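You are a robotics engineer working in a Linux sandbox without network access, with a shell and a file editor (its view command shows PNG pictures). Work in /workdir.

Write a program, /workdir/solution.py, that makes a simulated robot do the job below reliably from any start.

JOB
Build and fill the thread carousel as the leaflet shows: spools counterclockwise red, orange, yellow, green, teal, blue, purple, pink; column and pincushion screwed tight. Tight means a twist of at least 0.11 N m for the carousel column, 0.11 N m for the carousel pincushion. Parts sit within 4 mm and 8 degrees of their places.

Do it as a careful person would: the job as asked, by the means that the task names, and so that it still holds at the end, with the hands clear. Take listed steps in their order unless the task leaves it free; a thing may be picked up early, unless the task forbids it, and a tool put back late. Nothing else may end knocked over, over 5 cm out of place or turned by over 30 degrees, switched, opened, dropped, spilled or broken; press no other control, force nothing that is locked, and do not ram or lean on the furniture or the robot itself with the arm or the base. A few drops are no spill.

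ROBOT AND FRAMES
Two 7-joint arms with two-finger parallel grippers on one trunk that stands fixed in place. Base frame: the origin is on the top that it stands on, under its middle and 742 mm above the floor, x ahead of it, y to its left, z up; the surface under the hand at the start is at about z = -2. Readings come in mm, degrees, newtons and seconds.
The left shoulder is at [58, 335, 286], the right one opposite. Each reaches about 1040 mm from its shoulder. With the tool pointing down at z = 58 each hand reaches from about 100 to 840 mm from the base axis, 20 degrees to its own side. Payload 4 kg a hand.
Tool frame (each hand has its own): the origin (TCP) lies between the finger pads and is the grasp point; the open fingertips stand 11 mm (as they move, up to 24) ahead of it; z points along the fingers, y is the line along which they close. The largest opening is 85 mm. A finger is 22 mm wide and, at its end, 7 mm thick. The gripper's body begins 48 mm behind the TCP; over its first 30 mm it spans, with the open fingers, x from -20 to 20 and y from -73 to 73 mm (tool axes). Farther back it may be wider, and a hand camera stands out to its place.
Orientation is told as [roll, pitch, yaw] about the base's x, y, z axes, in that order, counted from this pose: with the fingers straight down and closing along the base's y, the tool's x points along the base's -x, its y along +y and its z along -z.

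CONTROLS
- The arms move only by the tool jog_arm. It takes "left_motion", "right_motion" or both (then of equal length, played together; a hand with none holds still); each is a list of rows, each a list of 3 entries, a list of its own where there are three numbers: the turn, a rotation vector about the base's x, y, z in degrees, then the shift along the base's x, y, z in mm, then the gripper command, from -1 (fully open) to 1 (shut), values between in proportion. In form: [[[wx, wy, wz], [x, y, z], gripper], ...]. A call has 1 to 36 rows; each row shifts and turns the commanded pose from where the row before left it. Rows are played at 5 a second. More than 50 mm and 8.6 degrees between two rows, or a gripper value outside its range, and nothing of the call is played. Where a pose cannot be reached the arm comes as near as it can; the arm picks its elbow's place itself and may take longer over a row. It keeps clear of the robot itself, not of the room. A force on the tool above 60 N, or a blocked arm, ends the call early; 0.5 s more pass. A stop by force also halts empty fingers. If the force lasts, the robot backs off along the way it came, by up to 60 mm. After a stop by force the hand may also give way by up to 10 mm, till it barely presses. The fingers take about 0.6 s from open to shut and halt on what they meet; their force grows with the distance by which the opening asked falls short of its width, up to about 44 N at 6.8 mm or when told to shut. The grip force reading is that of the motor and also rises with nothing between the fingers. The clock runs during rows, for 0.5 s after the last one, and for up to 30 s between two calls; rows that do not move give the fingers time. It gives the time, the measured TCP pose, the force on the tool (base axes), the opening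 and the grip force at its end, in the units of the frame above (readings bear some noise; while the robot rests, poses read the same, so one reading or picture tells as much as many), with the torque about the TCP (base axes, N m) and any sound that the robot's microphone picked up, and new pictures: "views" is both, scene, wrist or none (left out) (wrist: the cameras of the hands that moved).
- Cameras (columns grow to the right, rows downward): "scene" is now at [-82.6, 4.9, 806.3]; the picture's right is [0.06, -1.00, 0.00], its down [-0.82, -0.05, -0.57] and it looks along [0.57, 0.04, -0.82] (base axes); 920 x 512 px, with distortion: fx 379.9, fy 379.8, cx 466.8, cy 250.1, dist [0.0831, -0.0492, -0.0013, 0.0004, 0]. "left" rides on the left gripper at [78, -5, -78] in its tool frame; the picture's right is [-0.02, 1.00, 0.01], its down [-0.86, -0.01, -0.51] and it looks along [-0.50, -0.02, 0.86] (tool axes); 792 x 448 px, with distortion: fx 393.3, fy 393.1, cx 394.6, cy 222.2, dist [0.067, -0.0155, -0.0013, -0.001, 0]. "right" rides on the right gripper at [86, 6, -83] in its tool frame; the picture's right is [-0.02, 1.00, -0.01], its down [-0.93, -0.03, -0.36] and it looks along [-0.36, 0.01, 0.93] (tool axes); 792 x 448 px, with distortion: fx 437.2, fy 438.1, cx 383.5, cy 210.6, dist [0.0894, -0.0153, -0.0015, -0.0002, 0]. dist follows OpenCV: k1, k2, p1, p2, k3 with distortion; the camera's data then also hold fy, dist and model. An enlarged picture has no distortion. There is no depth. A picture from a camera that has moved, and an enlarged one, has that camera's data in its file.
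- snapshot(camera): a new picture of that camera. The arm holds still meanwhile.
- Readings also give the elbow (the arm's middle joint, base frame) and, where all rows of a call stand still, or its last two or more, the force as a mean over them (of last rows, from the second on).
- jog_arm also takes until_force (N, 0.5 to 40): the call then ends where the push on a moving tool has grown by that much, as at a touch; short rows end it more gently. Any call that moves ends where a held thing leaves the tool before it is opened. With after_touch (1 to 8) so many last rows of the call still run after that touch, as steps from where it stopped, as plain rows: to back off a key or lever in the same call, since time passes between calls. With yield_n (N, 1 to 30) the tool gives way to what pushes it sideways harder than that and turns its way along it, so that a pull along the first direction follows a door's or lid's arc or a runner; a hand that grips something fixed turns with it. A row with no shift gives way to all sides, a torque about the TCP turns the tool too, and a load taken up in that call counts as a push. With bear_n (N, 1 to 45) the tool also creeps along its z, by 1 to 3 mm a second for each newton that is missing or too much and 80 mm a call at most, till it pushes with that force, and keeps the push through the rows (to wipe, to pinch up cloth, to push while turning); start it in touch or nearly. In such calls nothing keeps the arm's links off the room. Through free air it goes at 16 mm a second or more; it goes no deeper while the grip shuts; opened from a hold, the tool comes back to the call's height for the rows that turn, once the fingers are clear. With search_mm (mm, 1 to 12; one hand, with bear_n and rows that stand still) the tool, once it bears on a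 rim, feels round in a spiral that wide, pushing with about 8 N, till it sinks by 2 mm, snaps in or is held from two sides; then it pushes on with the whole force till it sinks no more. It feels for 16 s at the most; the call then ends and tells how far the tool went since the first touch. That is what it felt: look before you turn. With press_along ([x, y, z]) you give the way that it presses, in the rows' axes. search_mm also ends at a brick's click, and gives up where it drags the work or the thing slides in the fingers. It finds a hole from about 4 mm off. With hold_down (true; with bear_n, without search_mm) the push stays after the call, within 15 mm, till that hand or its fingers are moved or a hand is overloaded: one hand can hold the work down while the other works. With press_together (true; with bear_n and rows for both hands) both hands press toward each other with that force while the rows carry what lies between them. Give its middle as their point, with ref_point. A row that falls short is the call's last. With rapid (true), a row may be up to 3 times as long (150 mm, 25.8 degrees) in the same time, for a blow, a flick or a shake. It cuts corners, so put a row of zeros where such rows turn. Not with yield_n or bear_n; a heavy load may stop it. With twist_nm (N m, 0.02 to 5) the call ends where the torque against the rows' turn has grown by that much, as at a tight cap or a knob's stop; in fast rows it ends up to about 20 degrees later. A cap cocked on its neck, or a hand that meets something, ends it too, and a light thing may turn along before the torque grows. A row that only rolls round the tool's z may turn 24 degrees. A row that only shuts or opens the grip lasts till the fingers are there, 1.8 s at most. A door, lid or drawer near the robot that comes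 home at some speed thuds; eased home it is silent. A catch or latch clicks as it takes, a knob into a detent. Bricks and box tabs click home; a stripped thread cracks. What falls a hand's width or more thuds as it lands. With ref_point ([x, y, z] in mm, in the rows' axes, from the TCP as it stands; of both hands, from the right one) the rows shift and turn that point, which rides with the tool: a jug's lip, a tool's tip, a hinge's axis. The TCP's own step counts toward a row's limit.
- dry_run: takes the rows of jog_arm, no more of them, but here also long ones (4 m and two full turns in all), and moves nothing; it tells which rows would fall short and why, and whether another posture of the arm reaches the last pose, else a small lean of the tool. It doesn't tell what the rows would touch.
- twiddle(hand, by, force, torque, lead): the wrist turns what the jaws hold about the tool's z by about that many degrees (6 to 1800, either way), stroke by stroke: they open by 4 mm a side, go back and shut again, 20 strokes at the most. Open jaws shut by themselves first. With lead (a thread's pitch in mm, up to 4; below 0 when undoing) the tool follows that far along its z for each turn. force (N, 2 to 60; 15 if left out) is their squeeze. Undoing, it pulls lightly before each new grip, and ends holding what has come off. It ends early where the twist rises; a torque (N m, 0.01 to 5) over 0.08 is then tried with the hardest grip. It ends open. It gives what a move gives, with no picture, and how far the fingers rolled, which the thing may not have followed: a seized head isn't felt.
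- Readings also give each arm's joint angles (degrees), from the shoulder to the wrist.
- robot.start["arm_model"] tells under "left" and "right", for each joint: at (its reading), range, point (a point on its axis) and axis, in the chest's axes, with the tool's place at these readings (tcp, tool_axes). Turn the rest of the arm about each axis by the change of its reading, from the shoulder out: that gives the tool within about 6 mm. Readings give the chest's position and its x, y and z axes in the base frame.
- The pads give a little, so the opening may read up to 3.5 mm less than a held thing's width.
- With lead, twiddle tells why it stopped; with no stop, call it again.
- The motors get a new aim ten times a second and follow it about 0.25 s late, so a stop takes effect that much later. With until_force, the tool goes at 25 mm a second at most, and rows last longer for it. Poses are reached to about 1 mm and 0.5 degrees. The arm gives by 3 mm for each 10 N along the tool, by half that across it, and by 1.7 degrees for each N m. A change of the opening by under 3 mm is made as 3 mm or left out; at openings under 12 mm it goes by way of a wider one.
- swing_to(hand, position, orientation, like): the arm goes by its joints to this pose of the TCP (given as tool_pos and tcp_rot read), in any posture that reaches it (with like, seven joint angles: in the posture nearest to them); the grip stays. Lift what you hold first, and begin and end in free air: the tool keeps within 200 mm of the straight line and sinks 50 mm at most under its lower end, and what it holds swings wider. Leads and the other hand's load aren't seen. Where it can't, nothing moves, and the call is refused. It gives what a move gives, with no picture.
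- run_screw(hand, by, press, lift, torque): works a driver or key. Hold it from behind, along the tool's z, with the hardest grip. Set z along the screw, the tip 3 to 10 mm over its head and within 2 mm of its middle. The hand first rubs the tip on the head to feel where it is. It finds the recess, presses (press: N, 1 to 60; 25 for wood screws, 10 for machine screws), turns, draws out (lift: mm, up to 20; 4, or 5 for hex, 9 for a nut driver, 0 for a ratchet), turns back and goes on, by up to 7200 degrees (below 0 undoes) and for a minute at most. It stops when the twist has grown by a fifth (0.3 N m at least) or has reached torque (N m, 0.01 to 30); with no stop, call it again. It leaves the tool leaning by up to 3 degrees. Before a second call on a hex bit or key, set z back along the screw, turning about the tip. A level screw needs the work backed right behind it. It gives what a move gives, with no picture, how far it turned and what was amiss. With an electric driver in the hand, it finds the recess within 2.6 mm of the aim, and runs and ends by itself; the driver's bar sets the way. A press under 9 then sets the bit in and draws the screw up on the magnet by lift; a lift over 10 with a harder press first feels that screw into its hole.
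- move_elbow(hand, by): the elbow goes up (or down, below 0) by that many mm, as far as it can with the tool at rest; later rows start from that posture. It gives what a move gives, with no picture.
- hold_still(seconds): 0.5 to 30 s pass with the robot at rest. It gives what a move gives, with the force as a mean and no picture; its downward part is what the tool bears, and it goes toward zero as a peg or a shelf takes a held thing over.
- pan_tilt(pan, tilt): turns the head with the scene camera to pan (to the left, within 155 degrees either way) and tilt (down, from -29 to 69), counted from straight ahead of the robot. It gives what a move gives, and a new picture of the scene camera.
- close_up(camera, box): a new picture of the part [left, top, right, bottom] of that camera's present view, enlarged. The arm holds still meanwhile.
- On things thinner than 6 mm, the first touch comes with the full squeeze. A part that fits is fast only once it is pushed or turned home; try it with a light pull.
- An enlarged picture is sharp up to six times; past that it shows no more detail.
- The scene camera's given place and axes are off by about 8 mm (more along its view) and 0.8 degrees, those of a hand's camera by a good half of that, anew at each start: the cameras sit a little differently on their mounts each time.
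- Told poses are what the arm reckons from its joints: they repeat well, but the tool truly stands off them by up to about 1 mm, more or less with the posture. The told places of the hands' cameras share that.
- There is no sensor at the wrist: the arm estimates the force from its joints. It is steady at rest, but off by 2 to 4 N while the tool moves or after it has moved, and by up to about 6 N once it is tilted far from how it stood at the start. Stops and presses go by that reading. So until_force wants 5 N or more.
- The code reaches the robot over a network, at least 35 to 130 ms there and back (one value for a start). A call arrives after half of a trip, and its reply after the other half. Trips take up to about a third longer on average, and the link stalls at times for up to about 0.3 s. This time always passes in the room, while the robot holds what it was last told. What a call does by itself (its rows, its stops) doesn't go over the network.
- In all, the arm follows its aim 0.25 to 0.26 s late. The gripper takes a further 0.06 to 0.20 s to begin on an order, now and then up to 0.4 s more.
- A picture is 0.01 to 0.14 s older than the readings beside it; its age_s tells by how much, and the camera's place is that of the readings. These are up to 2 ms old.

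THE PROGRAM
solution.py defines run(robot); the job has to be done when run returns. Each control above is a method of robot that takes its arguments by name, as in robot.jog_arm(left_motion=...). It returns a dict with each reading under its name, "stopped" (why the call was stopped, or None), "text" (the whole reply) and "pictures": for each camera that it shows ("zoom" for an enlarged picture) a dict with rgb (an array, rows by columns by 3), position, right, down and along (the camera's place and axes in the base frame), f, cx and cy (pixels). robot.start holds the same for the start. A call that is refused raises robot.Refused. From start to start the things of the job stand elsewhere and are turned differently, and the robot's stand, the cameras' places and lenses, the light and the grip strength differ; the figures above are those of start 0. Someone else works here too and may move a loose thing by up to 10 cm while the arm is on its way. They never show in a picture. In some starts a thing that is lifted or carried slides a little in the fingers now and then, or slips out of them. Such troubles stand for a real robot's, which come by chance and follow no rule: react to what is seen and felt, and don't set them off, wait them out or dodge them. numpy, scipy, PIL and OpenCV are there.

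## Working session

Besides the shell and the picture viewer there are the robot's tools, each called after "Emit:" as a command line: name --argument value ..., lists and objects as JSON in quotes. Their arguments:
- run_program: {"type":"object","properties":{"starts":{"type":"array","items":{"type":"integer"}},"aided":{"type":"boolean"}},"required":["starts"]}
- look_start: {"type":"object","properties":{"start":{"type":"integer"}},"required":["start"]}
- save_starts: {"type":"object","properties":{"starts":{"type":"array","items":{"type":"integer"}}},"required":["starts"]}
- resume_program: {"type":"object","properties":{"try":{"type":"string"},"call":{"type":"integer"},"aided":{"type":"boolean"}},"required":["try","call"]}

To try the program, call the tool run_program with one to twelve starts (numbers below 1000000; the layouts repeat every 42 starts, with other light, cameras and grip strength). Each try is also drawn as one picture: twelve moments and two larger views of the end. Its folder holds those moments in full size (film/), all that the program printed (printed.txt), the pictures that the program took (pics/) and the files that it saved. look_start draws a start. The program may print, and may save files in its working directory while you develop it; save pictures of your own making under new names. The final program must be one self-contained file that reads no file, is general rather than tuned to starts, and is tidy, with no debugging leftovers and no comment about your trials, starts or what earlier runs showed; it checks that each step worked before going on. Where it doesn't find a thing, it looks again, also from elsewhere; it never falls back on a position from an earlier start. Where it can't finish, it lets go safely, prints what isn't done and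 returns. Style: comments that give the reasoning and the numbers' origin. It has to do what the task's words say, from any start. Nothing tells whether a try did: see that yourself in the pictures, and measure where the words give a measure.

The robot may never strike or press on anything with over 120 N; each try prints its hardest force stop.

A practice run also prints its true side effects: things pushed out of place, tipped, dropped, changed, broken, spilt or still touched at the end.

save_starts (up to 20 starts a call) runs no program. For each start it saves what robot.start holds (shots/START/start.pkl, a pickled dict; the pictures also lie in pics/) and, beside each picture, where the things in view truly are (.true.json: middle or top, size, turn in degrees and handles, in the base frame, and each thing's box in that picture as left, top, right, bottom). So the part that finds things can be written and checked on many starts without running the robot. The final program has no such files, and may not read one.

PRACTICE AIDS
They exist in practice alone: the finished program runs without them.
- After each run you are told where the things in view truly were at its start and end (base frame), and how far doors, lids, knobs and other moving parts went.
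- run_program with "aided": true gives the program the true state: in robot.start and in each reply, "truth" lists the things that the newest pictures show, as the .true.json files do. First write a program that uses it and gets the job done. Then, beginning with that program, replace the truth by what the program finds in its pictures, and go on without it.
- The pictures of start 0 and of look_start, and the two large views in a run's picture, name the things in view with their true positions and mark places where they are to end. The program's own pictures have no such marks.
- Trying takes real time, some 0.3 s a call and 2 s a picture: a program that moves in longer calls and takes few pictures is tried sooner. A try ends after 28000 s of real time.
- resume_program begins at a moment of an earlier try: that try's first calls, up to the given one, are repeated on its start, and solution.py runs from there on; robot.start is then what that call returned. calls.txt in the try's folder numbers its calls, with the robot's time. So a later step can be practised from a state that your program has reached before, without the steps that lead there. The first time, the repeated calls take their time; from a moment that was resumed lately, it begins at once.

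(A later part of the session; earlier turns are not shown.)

Emit:
run_program --starts '[43,46,56,57,48,49,51,52,54,58]' --aided true

```text
start 43: the program ran to its end; ended at 2126 s after 893 calls; force stops 0; side effects: none; picture: runs/029_start43/film.png
truly, at the start (base frame, mm): carousel base middle [424.0, 61.0, 41.0], turned -92.0 degrees; bearing ring middle [592.0, -242.0, 10.0], turned 63.0 degrees; large turntable middle [415.0, -172.0, 24.0], turned 41.0 degrees; carousel spool middle [651.0, 398.0, 26.0], turned -1.0 degrees; carousel spool middle [588.0, 329.0, 26.0], turned -155.0 degrees; carousel spool middle [513.0, 516.0, 9.0], turned -5.0 degrees; carousel spool middle [522.0, 193.0, 26.0], turned -85.0 degrees; carousel spool middle [633.0, 215.0, 26.0], turned -43.0 degrees; carousel spool middle [634.0, 120.0, 26.0], turned 150.0 degrees; carousel spool middle [474.0, 375.0, 26.0], turned 26.0 degrees; carousel spool middle [668.0, 37.0, 9.0], turned -106.0 degrees; small turntable middle [385.0, 409.0, 18.0], turned -176.0 degrees; carousel bobbin middle [353.0, -32.0, 10.0], turned 178.0 degrees; carousel thimble middle [646.0, 254.0, 15.0], turned 166.0 degrees; carousel bobbin middle [608.0, -60.0, 10.0], turned 110.0 degrees; carousel thimble middle [373.0, 213.0, 15.0], turned 143.0 degrees
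truly, at the end (base frame, mm): carousel base middle [424.0, 61.0, 41.0], turned -92.0 degrees; bearing ring middle [424.0, 60.0, 30.0], turned 73.0 degrees; large turntable middle [425.0, 61.0, 56.0], turned 87.0 degrees; carousel spool middle [475.0, 106.0, 67.0], turned -38.0 degrees; carousel spool middle [429.0, 129.0, 67.0], turned 177.0 degrees; carousel spool middle [379.0, 111.0, 67.0], turned -51.0 degrees; carousel spool middle [357.0, 64.0, 67.0], turned -144.0 degrees; carousel spool middle [374.0, 15.0, 67.0], turned 43.0 degrees; carousel spool middle [421.0, -7.0, 67.0], turned 132.0 degrees; carousel spool middle [470.0, 10.0, 67.0], turned -4.0 degrees; carousel spool middle [493.0, 57.0, 67.0], turned -16.0 degrees; small turntable middle [425.0, 61.0, 131.0], turned 130.0 degrees; carousel bobbin middle [396.0, 94.0, 131.0], turned -135.0 degrees; carousel thimble middle [646.0, 254.0, 15.0], turned 166.0 degrees; carousel bobbin middle [446.0, -19.0, 55.0], turned 150.0 degrees; carousel thimble middle [373.0, 213.0, 15.0], turned 143.0 degrees
Stopped because the bobbin is hemmed in. Not yet on the carousel: bobbin, thimble, thimble, thimble, collar, pincushion.
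[893] END 14 of 20

start 46: the program ran to its end; ended at 3134 s after 1237 calls; force stops 0; side effects: none; picture: runs/029_start46/film.png
truly, at the start (base frame, mm): carousel base middle [453.0, 61.0, 41.0], turned -91.0 degrees; bearing ring middle [408.0, -135.0, 10.0], turned -14.0 degrees; large turntable middle [477.0, -251.0, 24.0], turned 156.0 degrees; carousel spool middle [591.0, 284.0, 26.0], turned 45.0 degrees; carousel spool middle [367.0, -43.0, 26.0], turned 69.0 degrees; carousel spool middle [578.0, 244.0, 26.0], turned -112.0 degrees; carousel spool middle [560.0, 177.0, 26.0], turned 178.0 degrees; carousel spool middle [462.0, 206.0, 26.0], turned -121.0 degrees; carousel spool middle [470.0, 361.0, 26.0], turned -98.0 degrees; carousel spool middle [502.0, 348.0, 26.0], turned -79.0 degrees; carousel spool middle [551.0, 357.0, 26.0], turned -124.0 degrees; small turntable middle [326.0, 352.0, 18.0], turned -80.0 degrees; carousel bobbin middle [359.0, -113.0, 10.0], turned 19.0 degrees; carousel thimble middle [342.0, 150.0, 15.0], turned 112.0 degrees; carousel bobbin middle [453.0, -140.0, 10.0], turned -43.0 degrees; carousel thimble middle [644.0, -180.0, 15.0], turned -162.0 degrees
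truly, at the end (base frame, mm): carousel base middle [453.0, 61.0, 41.0], turned -91.0 degrees; large turntable middle [453.0, 62.0, 56.0], turned -180.0 degrees; carousel spool middle [500.0, 110.0, 67.0], turned 23.0 degrees; carousel spool middle [452.0, 129.0, 67.0], turned 98.0 degrees; carousel spool middle [404.0, 110.0, 67.0], turned -126.0 degrees; carousel spool middle [384.0, 61.0, 67.0], turned 119.0 degrees; carousel spool middle [405.0, 13.0, 67.0], turned -152.0 degrees; carousel spool middle [453.0, -6.0, 67.0], turned -139.0 degrees; carousel spool middle [501.0, 14.0, 67.0], turned -102.0 degrees; carousel spool middle [520.0, 62.0, 67.0], turned 6.0 degrees; small turntable middle [453.0, 61.0, 131.0], turned -114.0 degrees; carousel bobbin middle [496.0, 66.0, 131.0], turned -94.0 degrees; carousel thimble middle [404.0, 137.0, 15.0], turned 111.0 degrees; carousel bobbin middle [427.0, 96.0, 131.0], turned 18.0 degrees; carousel thimble middle [470.0, 101.0, 136.0], turned -113.0 degrees; carousel bobbin middle [435.0, 21.0, 131.0], turned 165.0 degrees
Stopped because the thimble is hemmed in. Not yet on the carousel: thimble, collar, pincushion.
[1237] END 17 of 20

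start 56: the program ran to its end; ended at 2438 s after 1069 calls; force stops 0; side effects: none; picture: runs/029_start56/film.png
truly, at the start (base frame, mm): carousel base middle [440.0, 65.0, 41.0], turned 102.0 degrees; bearing ring middle [696.0, -155.0, 7.0], turned -77.0 degrees; large turntable middle [516.0, -194.0, 24.0], turned 155.0 degrees; carousel spool middle [392.0, 249.0, 26.0], turned 179.0 degrees; carousel spool middle [475.0, 263.0, 26.0], turned -39.0 degrees; carousel spool middle [525.0, 432.0, 26.0], turned -179.0 degrees; carousel spool middle [568.0, 180.0, 26.0], turned -78.0 degrees; carousel spool middle [553.0, 334.0, 26.0], turned -109.0 degrees; carousel spool middle [607.0, 442.0, 26.0], turned -87.0 degrees; carousel spool middle [613.0, 377.0, 26.0], turned 148.0 degrees; carousel spool middle [547.0, 270.0, 26.0], turned -17.0 degrees; small turntable middle [393.0, 416.0, 18.0], turned 169.0 degrees; carousel bobbin middle [677.0, 88.0, 4.0], turned -90.0 degrees; carousel thimble middle [478.0, 217.0, 15.0], turned 95.0 degrees; carousel bobbin middle [384.0, 166.0, 10.0], turned 162.0 degrees; carousel thimble middle [521.0, -56.0, 15.0], turned 12.0 degrees
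truly, at the end (base frame, mm): carousel base middle [439.0, 65.0, 41.0], turned 99.0 degrees; large turntable middle [439.0, 65.0, 56.0], turned -173.0 degrees; carousel spool middle [506.0, 74.0, 67.0], turned 158.0 degrees; carousel spool middle [481.0, 119.0, 67.0], turned 26.0 degrees; carousel spool middle [431.0, 132.0, 67.0], turned 130.0 degrees; carousel spool middle [385.0, 107.0, 67.0], turned -71.0 degrees; carousel spool middle [372.0, 57.0, 67.0], turned 27.0 degrees; carousel spool middle [397.0, 12.0, 67.0], turned -149.0 degrees; carousel spool middle [447.0, -2.0, 67.0], turned 122.0 degrees; carousel spool middle [493.0, 24.0, 67.0], turned 21.0 degrees; small turntable middle [439.0, 65.0, 131.0], turned 122.0 degrees; carousel bobbin middle [419.0, 27.0, 131.0], turned -122.0 degrees; carousel thimble middle [463.0, 28.0, 136.0], turned 130.0 degrees; carousel bobbin middle [416.0, 102.0, 131.0], turned 110.0 degrees; carousel thimble middle [460.0, 104.0, 136.0], turned 90.0 degrees; carousel bobbin middle [483.0, 67.0, 131.0], turned -36.0 degrees
[1069] END 20 of 20

start 57: the program ran to its end; ended at 2713 s after 1115 calls; force stops 0; side effects: none; picture: runs/029_start57/film.png
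truly, at the start (base frame, mm): carousel base middle [435.0, 54.0, 40.0], turned -122.0 degrees; bearing ring middle [616.0, -283.0, 8.0], turned 88.0 degrees; large turntable middle [445.0, -271.0, 22.0], turned -61.0 degrees; carousel spool middle [612.0, -25.0, 24.0], turned -68.0 degrees; carousel spool middle [563.0, 273.0, 24.0], turned 0.0 degrees; carousel spool middle [535.0, 341.0, 24.0], turned -180.0 degrees; carousel spool middle [643.0, 158.0, 7.0], turned 101.0 degrees; carousel spool middle [331.0, 245.0, 24.0], turned -149.0 degrees; carousel spool middle [395.0, 280.0, 24.0], turned -132.0 degrees; carousel spool middle [342.0, 138.0, 24.0], turned 16.0 degrees; carousel spool middle [436.0, 182.0, 24.0], turned -164.0 degrees; small turntable middle [396.0, 384.0, 16.0], turned 4.0 degrees; carousel bobbin middle [508.0, 143.0, 8.0], turned 100.0 degrees; carousel thimble middle [434.0, -132.0, 13.0], turned 66.0 degrees; carousel bobbin middle [524.0, -148.0, 8.0], turned 13.0 degrees; carousel thimble middle [383.0, 244.0, 13.0], turned 162.0 degrees
truly, at the end (base frame, mm): carousel base middle [406.0, 74.0, 40.0], turned -122.0 degrees; large turntable middle [406.0, 74.0, 54.0], turned 75.0 degrees; carousel spool middle [372.0, 133.0, 65.0], turned -46.0 degrees; carousel spool middle [340.0, 91.0, 65.0], turned -80.0 degrees; carousel spool middle [347.0, 39.0, 65.0], turned 132.0 degrees; carousel spool middle [389.0, 8.0, 65.0], turned 137.0 degrees; carousel spool middle [440.0, 14.0, 65.0], turned -179.0 degrees; carousel spool middle [472.0, 56.0, 65.0], turned -142.0 degrees; carousel spool middle [465.0, 107.0, 65.0], turned 17.0 degrees; carousel spool middle [424.0, 139.0, 65.0], turned -109.0 degrees; small turntable middle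 [406.0, 74.0, 129.0], turned -33.0 degrees; carousel bobbin middle [408.0, 117.0, 129.0], turned 120.0 degrees; carousel thimble middle [445.0, 93.0, 134.0], turned -22.0 degrees; carousel bobbin middle [366.0, 54.0, 129.0], turned 40.0 degrees; carousel thimble middle [356.0, 114.0, 90.0], turned 146.0 degrees; carousel bobbin middle [442.0, 50.0, 129.0], turned -78.0 degrees
Stopped because no thimble is in view. Not yet on the carousel: thimble, collar, pincushion.
[1115] END 17 of 20

start 48: the program ran to its end; ended at 2112 s after 992 calls; force stops 0; side effects: none; picture: runs/029_start48/film.png
truly, at the start (base frame, mm): carousel base middle [446.0, -5.0, 42.0], turned -79.0 degrees; bearing ring middle [652.0, -308.0, 11.0], turned 154.0 degrees; large turntable middle [447.0, -322.0, 25.0], turned 81.0 degrees; carousel spool middle [598.0, 129.0, 27.0], turned 90.0 degrees; carousel spool middle [512.0, 135.0, 27.0], turned 142.0 degrees; carousel spool middle [604.0, 322.0, 27.0], turned 73.0 degrees; carousel spool middle [462.0, 159.0, 27.0], turned -176.0 degrees; carousel spool middle [626.0, 34.0, 27.0], turned -60.0 degrees; carousel spool middle [575.0, 185.0, 27.0], turned -161.0 degrees; carousel spool middle [506.0, 189.0, 27.0], turned -135.0 degrees; carousel spool middle [547.0, 283.0, 27.0], turned 112.0 degrees; small turntable middle [383.0, 299.0, 19.0], turned 38.0 degrees; carousel bobbin middle [440.0, 98.0, 11.0], turned 155.0 degrees; carousel thimble middle [612.0, -40.0, 16.0], turned 3.0 degrees; carousel bobbin middle [490.0, -180.0, 11.0], turned 144.0 degrees; carousel thimble middle [465.0, 360.0, 16.0], turned 173.0 degrees
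truly, at the end (base frame, mm): carousel base middle [446.0, -5.0, 42.0], turned -79.0 degrees; bearing ring middle [446.0, -4.0, 31.0], turned -158.0 degrees; large turntable middle [446.0, -4.0, 57.0], turned 117.0 degrees; carousel spool middle [467.0, 60.0, 68.0], turned 79.0 degrees; carousel spool middle [415.0, 56.0, 68.0], turned 77.0 degrees; carousel spool middle [382.0, 17.0, 68.0], turned -18.0 degrees; carousel spool middle [385.0, -35.0, 68.0], turned 144.0 degrees; carousel spool middle [425.0, -69.0, 68.0], turned -81.0 degrees; carousel spool middle [476.0, -65.0, 68.0], turned -167.0 degrees; carousel spool middle [511.0, -25.0, 68.0], turned -28.0 degrees; carousel spool middle [506.0, 26.0, 68.0], turned 124.0 degrees; small turntable middle [446.0, -4.0, 132.0], turned 22.0 degrees; carousel bobbin middle [487.0, 12.0, 132.0], turned 165.0 degrees; carousel thimble middle [462.0, 19.0, 135.0], turned -112.0 degrees; carousel bobbin middle [412.0, 22.0, 132.0], turned 114.0 degrees; carousel thimble middle [480.0, -31.0, 137.0], turned 133.0 degrees
Stopped because the thimble is hemmed in. Not yet on the carousel: thimble, collar, pincushion.
[992] END 17 of 20

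start 49: the program ran to its end; ended at 936 s after 450 calls; force stops 0; side effects: none; picture: runs/029_start49/film.png
truly, at the start (base frame, mm): carousel base middle [477.0, 79.0, 42.0], turned 92.0 degrees; bearing ring middle [596.0, -284.0, 10.0], turned 7.0 degrees; large turntable middle [412.0, -236.0, 24.0], turned 139.0 degrees; carousel spool middle [483.0, 336.0, 26.0], turned 58.0 degrees; carousel spool middle [514.0, 432.0, 26.0], turned 64.0 degrees; carousel spool middle [341.0, 292.0, 26.0], turned -90.0 degrees; carousel spool middle [619.0, 51.0, 26.0], turned 75.0 degrees; carousel spool middle [569.0, 274.0, 26.0], turned 30.0 degrees; carousel spool middle [487.0, 277.0, 26.0], turned 54.0 degrees; carousel spool middle [454.0, 237.0, 26.0], turned 62.0 degrees; carousel spool middle [520.0, 217.0, 26.0], turned 109.0 degrees; small turntable middle [365.0, 367.0, 18.0], turned 46.0 degrees; carousel bobbin middle [500.0, -55.0, 10.0], turned 138.0 degrees; carousel thimble middle [624.0, 95.0, 15.0], turned 113.0 degrees; carousel bobbin middle [404.0, -105.0, 10.0], turned -6.0 degrees; carousel thimble middle [452.0, 186.0, 15.0], turned -152.0 degrees
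truly, at the end (base frame, mm): carousel base middle [476.0, 77.0, 42.0], turned 92.0 degrees; large turntable middle [477.0, 77.0, 56.0], turned 164.0 degrees; carousel spool middle [536.0, 109.0, 67.0], turned 39.0 degrees; carousel spool middle [496.0, 142.0, 67.0], turned 24.0 degrees; carousel spool middle [444.0, 136.0, 67.0], turned -100.0 degrees; carousel spool middle [412.0, 95.0, 67.0], turned 21.0 degrees; carousel spool middle [418.0, 44.0, 67.0], turned -11.0 degrees; carousel spool middle [458.0, 12.0, 67.0], turned -5.0 degrees; carousel spool middle [510.0, 17.0, 67.0], turned 41.0 degrees; carousel spool middle [524.0, 61.0, 61.0], turned 159.0 degrees; small turntable middle [365.0, 367.0, 18.0], turned 46.0 degrees; carousel bobbin middle [479.0, -109.0, 10.0], turned 139.0 degrees; carousel thimble middle [624.0, 95.0, 15.0], turned 113.0 degrees; carousel bobbin middle [404.0, -105.0, 10.0], turned -6.0 degrees; carousel thimble middle [535.0, -138.0, 15.0], turned 168.0 degrees; carousel bobbin middle [622.0, -123.0, 10.0], turned 124.0 degrees
Stopped because the pink spool is hemmed in. Not yet on the carousel: pink spool, column, small turntable, bobbin, bobbin, bobbin, thimble, thimble, thimble, collar, pincushion.
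[450] END 9 of 20

start 51: the program ran to its end; ended at 1800 s after 709 calls; force stops 0; side effects: none; picture: runs/029_start51/film.png
truly, at the start (base frame, mm): carousel base middle [557.0, -37.0, 42.0], turned 58.0 degrees; bearing ring middle [602.0, -405.0, 10.0], turned 57.0 degrees; large turntable middle [476.0, -300.0, 24.0], turned -163.0 degrees; carousel spool middle [530.0, 305.0, 26.0], turned 91.0 degrees; carousel spool middle [627.0, 223.0, 26.0], turned 33.0 degrees; carousel spool middle [686.0, 115.0, 9.0], turned -80.0 degrees; carousel spool middle [545.0, 196.0, 26.0], turned 80.0 degrees; carousel spool middle [635.0, 293.0, 26.0], turned -126.0 degrees; carousel spool middle [527.0, 125.0, 26.0], turned -49.0 degrees; carousel spool middle [441.0, 144.0, 26.0], turned 152.0 degrees; carousel spool middle [457.0, 299.0, 26.0], turned -112.0 degrees; small turntable middle [343.0, 277.0, 17.0], turned 2.0 degrees; carousel bobbin middle [599.0, -232.0, 10.0], turned -144.0 degrees; carousel thimble middle [377.0, -47.0, 15.0], turned 112.0 degrees; carousel bobbin middle [661.0, -397.0, 10.0], turned 125.0 degrees; carousel thimble middle [389.0, -113.0, 15.0], turned -180.0 degrees
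truly, at the end (base frame, mm): carousel base middle [557.0, -37.0, 42.0], turned 58.0 degrees; large turntable middle [557.0, -37.0, 56.0], turned -123.0 degrees; carousel spool middle [594.0, 20.0, 67.0], turned 61.0 degrees; carousel spool middle [544.0, 30.0, 67.0], turned 12.0 degrees; carousel spool middle [501.0, 1.0, 67.0], turned -72.0 degrees; carousel spool middle [491.0, -50.0, 67.0], turned 41.0 degrees; carousel spool middle [520.0, -93.0, 67.0], turned -166.0 degrees; carousel spool middle [571.0, -104.0, 67.0], turned -60.0 degrees; carousel spool middle [614.0, -74.0, 67.0], turned 170.0 degrees; carousel spool middle [624.0, -23.0, 67.0], turned -165.0 degrees; small turntable middle [343.0, 277.0, 17.0], turned 2.0 degrees; carousel bobbin middle [599.0, -232.0, 10.0], turned -144.0 degrees; carousel thimble middle [377.0, -47.0, 15.0], turned 112.0 degrees; carousel bobbin middle [661.0, -397.0, 10.0], turned 125.0 degrees; carousel thimble middle [389.0, -113.0, 15.0], turned -180.0 degrees; carousel bobbin middle [418.0, -192.0, 10.0], turned -78.0 degrees
Stopped because no column is in view. Not yet on the carousel: column, small turntable, bobbin, bobbin, bobbin, thimble, thimble, thimble, collar, pincushion.
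[709] END 10 of 20

start 52: the program ran to its end; ended at 2081 s after 908 calls; force stops 0; side effects: none; picture: runs/029_start52/film.png
truly, at the start (base frame, mm): carousel base middle [586.0, 58.0, 42.0], turned -10.0 degrees; bearing ring middle [536.0, -153.0, 11.0], turned -123.0 degrees; large turntable middle [419.0, -273.0, 25.0], turned -126.0 degrees; carousel spool middle [508.0, 227.0, 27.0], turned 61.0 degrees; carousel spool middle [608.0, 197.0, 27.0], turned -151.0 degrees; carousel spool middle [623.0, 376.0, 27.0], turned 155.0 degrees; carousel spool middle [527.0, 289.0, 27.0], turned 133.0 degrees; carousel spool middle [686.0, 408.0, 9.0], turned -64.0 degrees; carousel spool middle [587.0, 286.0, 27.0], turned 166.0 degrees; carousel spool middle [358.0, 245.0, 27.0], turned 94.0 degrees; carousel spool middle [496.0, 169.0, 27.0], turned 29.0 degrees; small turntable middle [364.0, 384.0, 19.0], turned -18.0 degrees; carousel bobbin middle [357.0, 137.0, 11.0], turned 78.0 degrees; carousel thimble middle [369.0, 65.0, 16.0], turned -134.0 degrees; carousel bobbin middle [411.0, -113.0, 11.0], turned -142.0 degrees; carousel thimble middle [371.0, -29.0, 16.0], turned 103.0 degrees
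truly, at the end (base frame, mm): carousel base middle [586.0, 60.0, 42.0], turned -15.0 degrees; bearing ring middle [586.0, 60.0, 31.0], turned -114.0 degrees; large turntable middle [586.0, 60.0, 57.0], turned -109.0 degrees; carousel spool middle [647.0, 90.0, 68.0], turned 46.0 degrees; carousel spool middle [608.0, 124.0, 68.0], turned -157.0 degrees; carousel spool middle [556.0, 121.0, 68.0], turned 3.0 degrees; carousel spool middle [521.0, 82.0, 68.0], turned -31.0 degrees; carousel spool middle [525.0, 30.0, 68.0], turned 100.0 degrees; carousel spool middle [564.0, -4.0, 68.0], turned 133.0 degrees; carousel spool middle [616.0, -1.0, 68.0], turned 80.0 degrees; carousel spool middle [650.0, 38.0, 68.0], turned 25.0 degrees; small turntable middle [586.0, 60.0, 132.0], turned -57.0 degrees; carousel bobbin middle [610.0, 24.0, 132.0], turned 60.0 degrees; carousel thimble middle [566.0, 21.0, 137.0], turned 160.0 degrees; carousel bobbin middle [542.0, 57.0, 132.0], turned -120.0 degrees; carousel thimble middle [562.0, 97.0, 137.0], turned 95.0 degrees
[908] END 20 of 20

start 54: the program ran to its end; ended at 1757 s after 753 calls; force stops 0; side effects: none; picture: runs/029_start54/film.png
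truly, at the start (base frame, mm): carousel base middle [462.0, -50.0, 42.0], turned 91.0 degrees; bearing ring middle [607.0, -300.0, 8.0], turned -15.0 degrees; large turntable middle [412.0, -294.0, 25.0], turned 119.0 degrees; carousel spool middle [631.0, 151.0, 27.0], turned -160.0 degrees; carousel spool middle [607.0, 203.0, 27.0], turned 159.0 degrees; carousel spool middle [631.0, 43.0, 27.0], turned 119.0 degrees; carousel spool middle [521.0, 134.0, 27.0], turned 51.0 degrees; carousel spool middle [588.0, 319.0, 27.0], turned -164.0 degrees; carousel spool middle [622.0, -37.0, 27.0], turned -136.0 degrees; carousel spool middle [424.0, 63.0, 27.0], turned -28.0 degrees; carousel spool middle [633.0, 260.0, 27.0], turned -34.0 degrees; small turntable middle [463.0, 287.0, 19.0], turned 145.0 degrees; carousel bobbin middle [592.0, 74.0, 11.0], turned 103.0 degrees; carousel thimble middle [373.0, 55.0, 16.0], turned 22.0 degrees; carousel bobbin middle [474.0, -182.0, 11.0], turned 96.0 degrees; carousel thimble middle [404.0, -171.0, 16.0], turned -16.0 degrees
truly, at the end (base frame, mm): carousel base middle [462.0, -50.0, 42.0], turned 91.0 degrees; large turntable middle [462.0, -50.0, 57.0], turned 149.0 degrees; carousel spool middle [497.0, 8.0, 68.0], turned 178.0 degrees; carousel spool middle [446.0, 16.0, 68.0], turned 126.0 degrees; carousel spool middle [403.0, -15.0, 68.0], turned 107.0 degrees; carousel spool middle [396.0, -66.0, 68.0], turned 39.0 degrees; carousel spool middle [426.0, -108.0, 68.0], turned 147.0 degrees; carousel spool middle [478.0, -117.0, 68.0], turned -156.0 degrees; carousel spool middle [520.0, -86.0, 68.0], turned -7.0 degrees; carousel spool middle [527.0, -34.0, 68.0], turned -42.0 degrees; small turntable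 middle [463.0, 287.0, 19.0], turned 145.0 degrees; carousel bobbin middle [592.0, 74.0, 11.0], turned 103.0 degrees; carousel thimble middle [533.0, -397.0, 16.0], turned -38.0 degrees; carousel bobbin middle [566.0, -373.0, 11.0], turned 116.0 degrees; carousel thimble middle [510.0, 193.0, 16.0], turned 4.0 degrees; carousel bobbin middle [592.0, -139.0, 11.0], turned 167.0 degrees
Stopped because no column is in view. Not yet on the carousel: column, small turntable, bobbin, bobbin, bobbin, thimble, thimble, thimble, collar, pincushion.
[753] END 10 of 20

start 58: the program ran to its end; ended at 2626 s after 1033 calls; force stops 0; side effects: carousel bobbin1 on the floor; picture: runs/029_start58/film.png
truly, at the start (base frame, mm): carousel base middle [476.0, 42.0, 38.0], turned 0.0 degrees; bearing ring middle [573.0, -296.0, 7.0], turned -29.0 degrees; large turntable middle [400.0, -238.0, 21.0], turned 55.0 degrees; carousel spool middle [585.0, 36.0, 23.0], turned 84.0 degrees; carousel spool middle [496.0, 455.0, 5.0], turned 4.0 degrees; carousel spool middle [468.0, 250.0, 23.0], turned -4.0 degrees; carousel spool middle [482.0, 384.0, 23.0], turned 166.0 degrees; carousel spool middle [393.0, 255.0, 23.0], turned 54.0 degrees; carousel spool middle [582.0, 255.0, 23.0], turned 105.0 degrees; carousel spool middle [528.0, 281.0, 23.0], turned 152.0 degrees; carousel spool middle [551.0, 370.0, 23.0], turned -75.0 degrees; small turntable middle [341.0, 358.0, 15.0], turned 139.0 degrees; carousel bobbin middle [447.0, 190.0, 7.0], turned 110.0 degrees; carousel thimble middle [607.0, -63.0, 0.0], turned 96.0 degrees; carousel bobbin middle [535.0, -125.0, 7.0], turned -178.0 degrees; carousel thimble middle [379.0, 164.0, 12.0], turned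 -121.0 degrees
truly, at the end (base frame, mm): carousel base middle [476.0, 42.0, 38.0], turned 0.0 degrees; large turntable middle [476.0, 42.0, 53.0], turned 106.0 degrees; carousel spool middle [509.0, 102.0, 64.0], turned 103.0 degrees; carousel spool middle [457.0, 108.0, 64.0], turned -85.0 degrees; carousel spool middle [416.0, 76.0, 64.0], turned -34.0 degrees; carousel spool middle [410.0, 24.0, 64.0], turned 107.0 degrees; carousel spool middle [442.0, -17.0, 64.0], turned 25.0 degrees; carousel spool middle [494.0, -23.0, 64.0], turned 64.0 degrees; carousel spool middle [535.0, 9.0, 64.0], turned 162.0 degrees; carousel spool middle [541.0, 60.0, 64.0], turned -135.0 degrees; small turntable middle [476.0, 42.0, 128.0], turned 103.0 degrees; carousel bobbin middle [518.0, 29.0, 128.0], turned 102.0 degrees; carousel thimble middle [607.0, -63.0, 0.0], turned 96.0 degrees; carousel bobbin middle [599.0, 933.0, -739.0], turned -72.0 degrees; carousel thimble middle [379.0, 164.0, 12.0], turned -121.0 degrees; carousel bobbin middle [467.0, 85.0, 128.0], turned 53.0 degrees
Stopped because no bobbin is in view. Not yet on the carousel: bobbin, thimble, thimble, thimble, collar, pincushion.
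[1033] END 14 of 20
```

```bash
cd /workdir && ls && wc -l src/* && cat build.sh && cat tail_final.py && cat tail_full.py && cat tail_drop.py
```

```text
__pycache__
build.sh
data
dev.py
devlib.py
e1.py
e10.py
e2.py
e3.py
e4.py
e5.py
e6.py
e7.py
e8.py
e9.py
ed.py
mem.log
mon.log
mon.sh
mont.py
o1.txt
o2.txt
pics
rect.py
runs
sh.py
shots
showtruth.py
solution.py
src
start0
t1.py
t10.py
t11.py
t12.py
t13.py
t14.py
t15.py
t16.py
t17.py
t18.py
t19.py
t2.py
t20.py
t21.py
t22.py
t23.py
t24.py
t25.py
t26.py
t27.py
t28.py
t29.py
t3.py
t30.py
t31.py
t32.py
t33.py
t34.py
t35.py
t36.py
t37.py
t38.py
t39.py
t4.py
t40.py
t41.py
t42.py
t43.py
t5.py
t6.py
t7.py
t8.py
t9.py
tail_drop.py
tail_final.py
tail_full.py
tail_grip.py
tail_sv.py
tail_x.py
tr.sh
tune.py
vw.py
    11 src/00_head.py
    89 src/10_geometry.py
   141 src/20_shapes.py
    38 src/22_dims.py
   250 src/30_vision.py
   302 src/40_robot.py
   114 src/50_bench.py
   214 src/55_find.py
   189 src/60_plan.py
   211 src/70_job.py
   163 src/75_handle.py
   256 src/80_build.py
  1978 total
#!/bin/bash
# build.sh [dev tail]  -> solution.py
cd /workdir; cat src/[0-9]*.py "$@" > solution.py; python3 -m py_compile solution.py && wc -l solution.py


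def run(robot):
    Builder(robot).build()
def run(robot):
    global PX
    cv2.setNumThreads(1)
    PX=Proxy(robot)
    job=Builder(PX)
    try:
        job.build();log('END',job.steps_done,'of',len(STEPS),level=0)
    except BaseException: log(traceback.format_exc(),level=1);log(traceback.format_exc().split('\n')[-2],level=0)
def run(robot):
    global PX
    cv2.setNumThreads(1)
    PX=Proxy(robot)
    rng=np.random.default_rng(int(abs(robot.start['left_tool_pos'][0])*1000+robot.start['pictures']['scene']['f']*100))
    drops=set(rng.choice(20,7,replace=False).tolist());log('drops',sorted(drops))
    slip_on=Builder.slip_on
    def dropping(self,arm,index):
        if index in drops:
            drops.remove(index);shape=arm.load.shape
            tool,_=self.plan_mount(arm,arm.load,self.seat(index),arm.held)
            target=tool.shifted(UP*(ENTRY[shape]+12)) if shape.period else tool.shifted(UP*(ENTRY[shape]+15)-tool.R[:,0]*(shape.radius+2))
            poses=[]
            for t in plan_route(arm,target,self.bench): poses+=arm.way(poses[-1] if poses else arm.aim,t)
            d=np.array([norm((p.p-target.p)[:2]) for p in poses]);k=min(int(np.argmin(np.abs(d-d[0]*rng.uniform(.05,.7)))),33)
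            chunk=poses[:k+2]
            rows=[[rotvec_of(b.R@a.R.T).tolist(),(b.p-a.p).tolist(),1. if i<k else 1-2*(HOLDS[shape][0]+8)/WIDEST] for i,(a,b) in enumerate(zip([arm.aim]+chunk,chunk))]
            log('DROP',index,arm.load,'row',k,'of',len(poses),'at',(poses[k]@arm.held).p-self.bench.built[0].pose.p)
            arm.read(self.robot.jog_arm(**{f'{arm.side}_motion':rows}));arm.aim=arm.tool;arm.grip=rows[-1][2]
            lost,arm.load=arm.load,None
            raise Trouble(f'the {lost} was dropped')
        return slip_on(self,arm,index)
    Builder.slip_on=dropping
    job=Builder(PX);job.patience=4
    try:
        job.build();log('END',job.steps_done,'of',len(STEPS),level=0)
    except BaseException: log(traceback.format_exc(),level=1);log(traceback.format_exc().split('\n')[-2],level=0)
```

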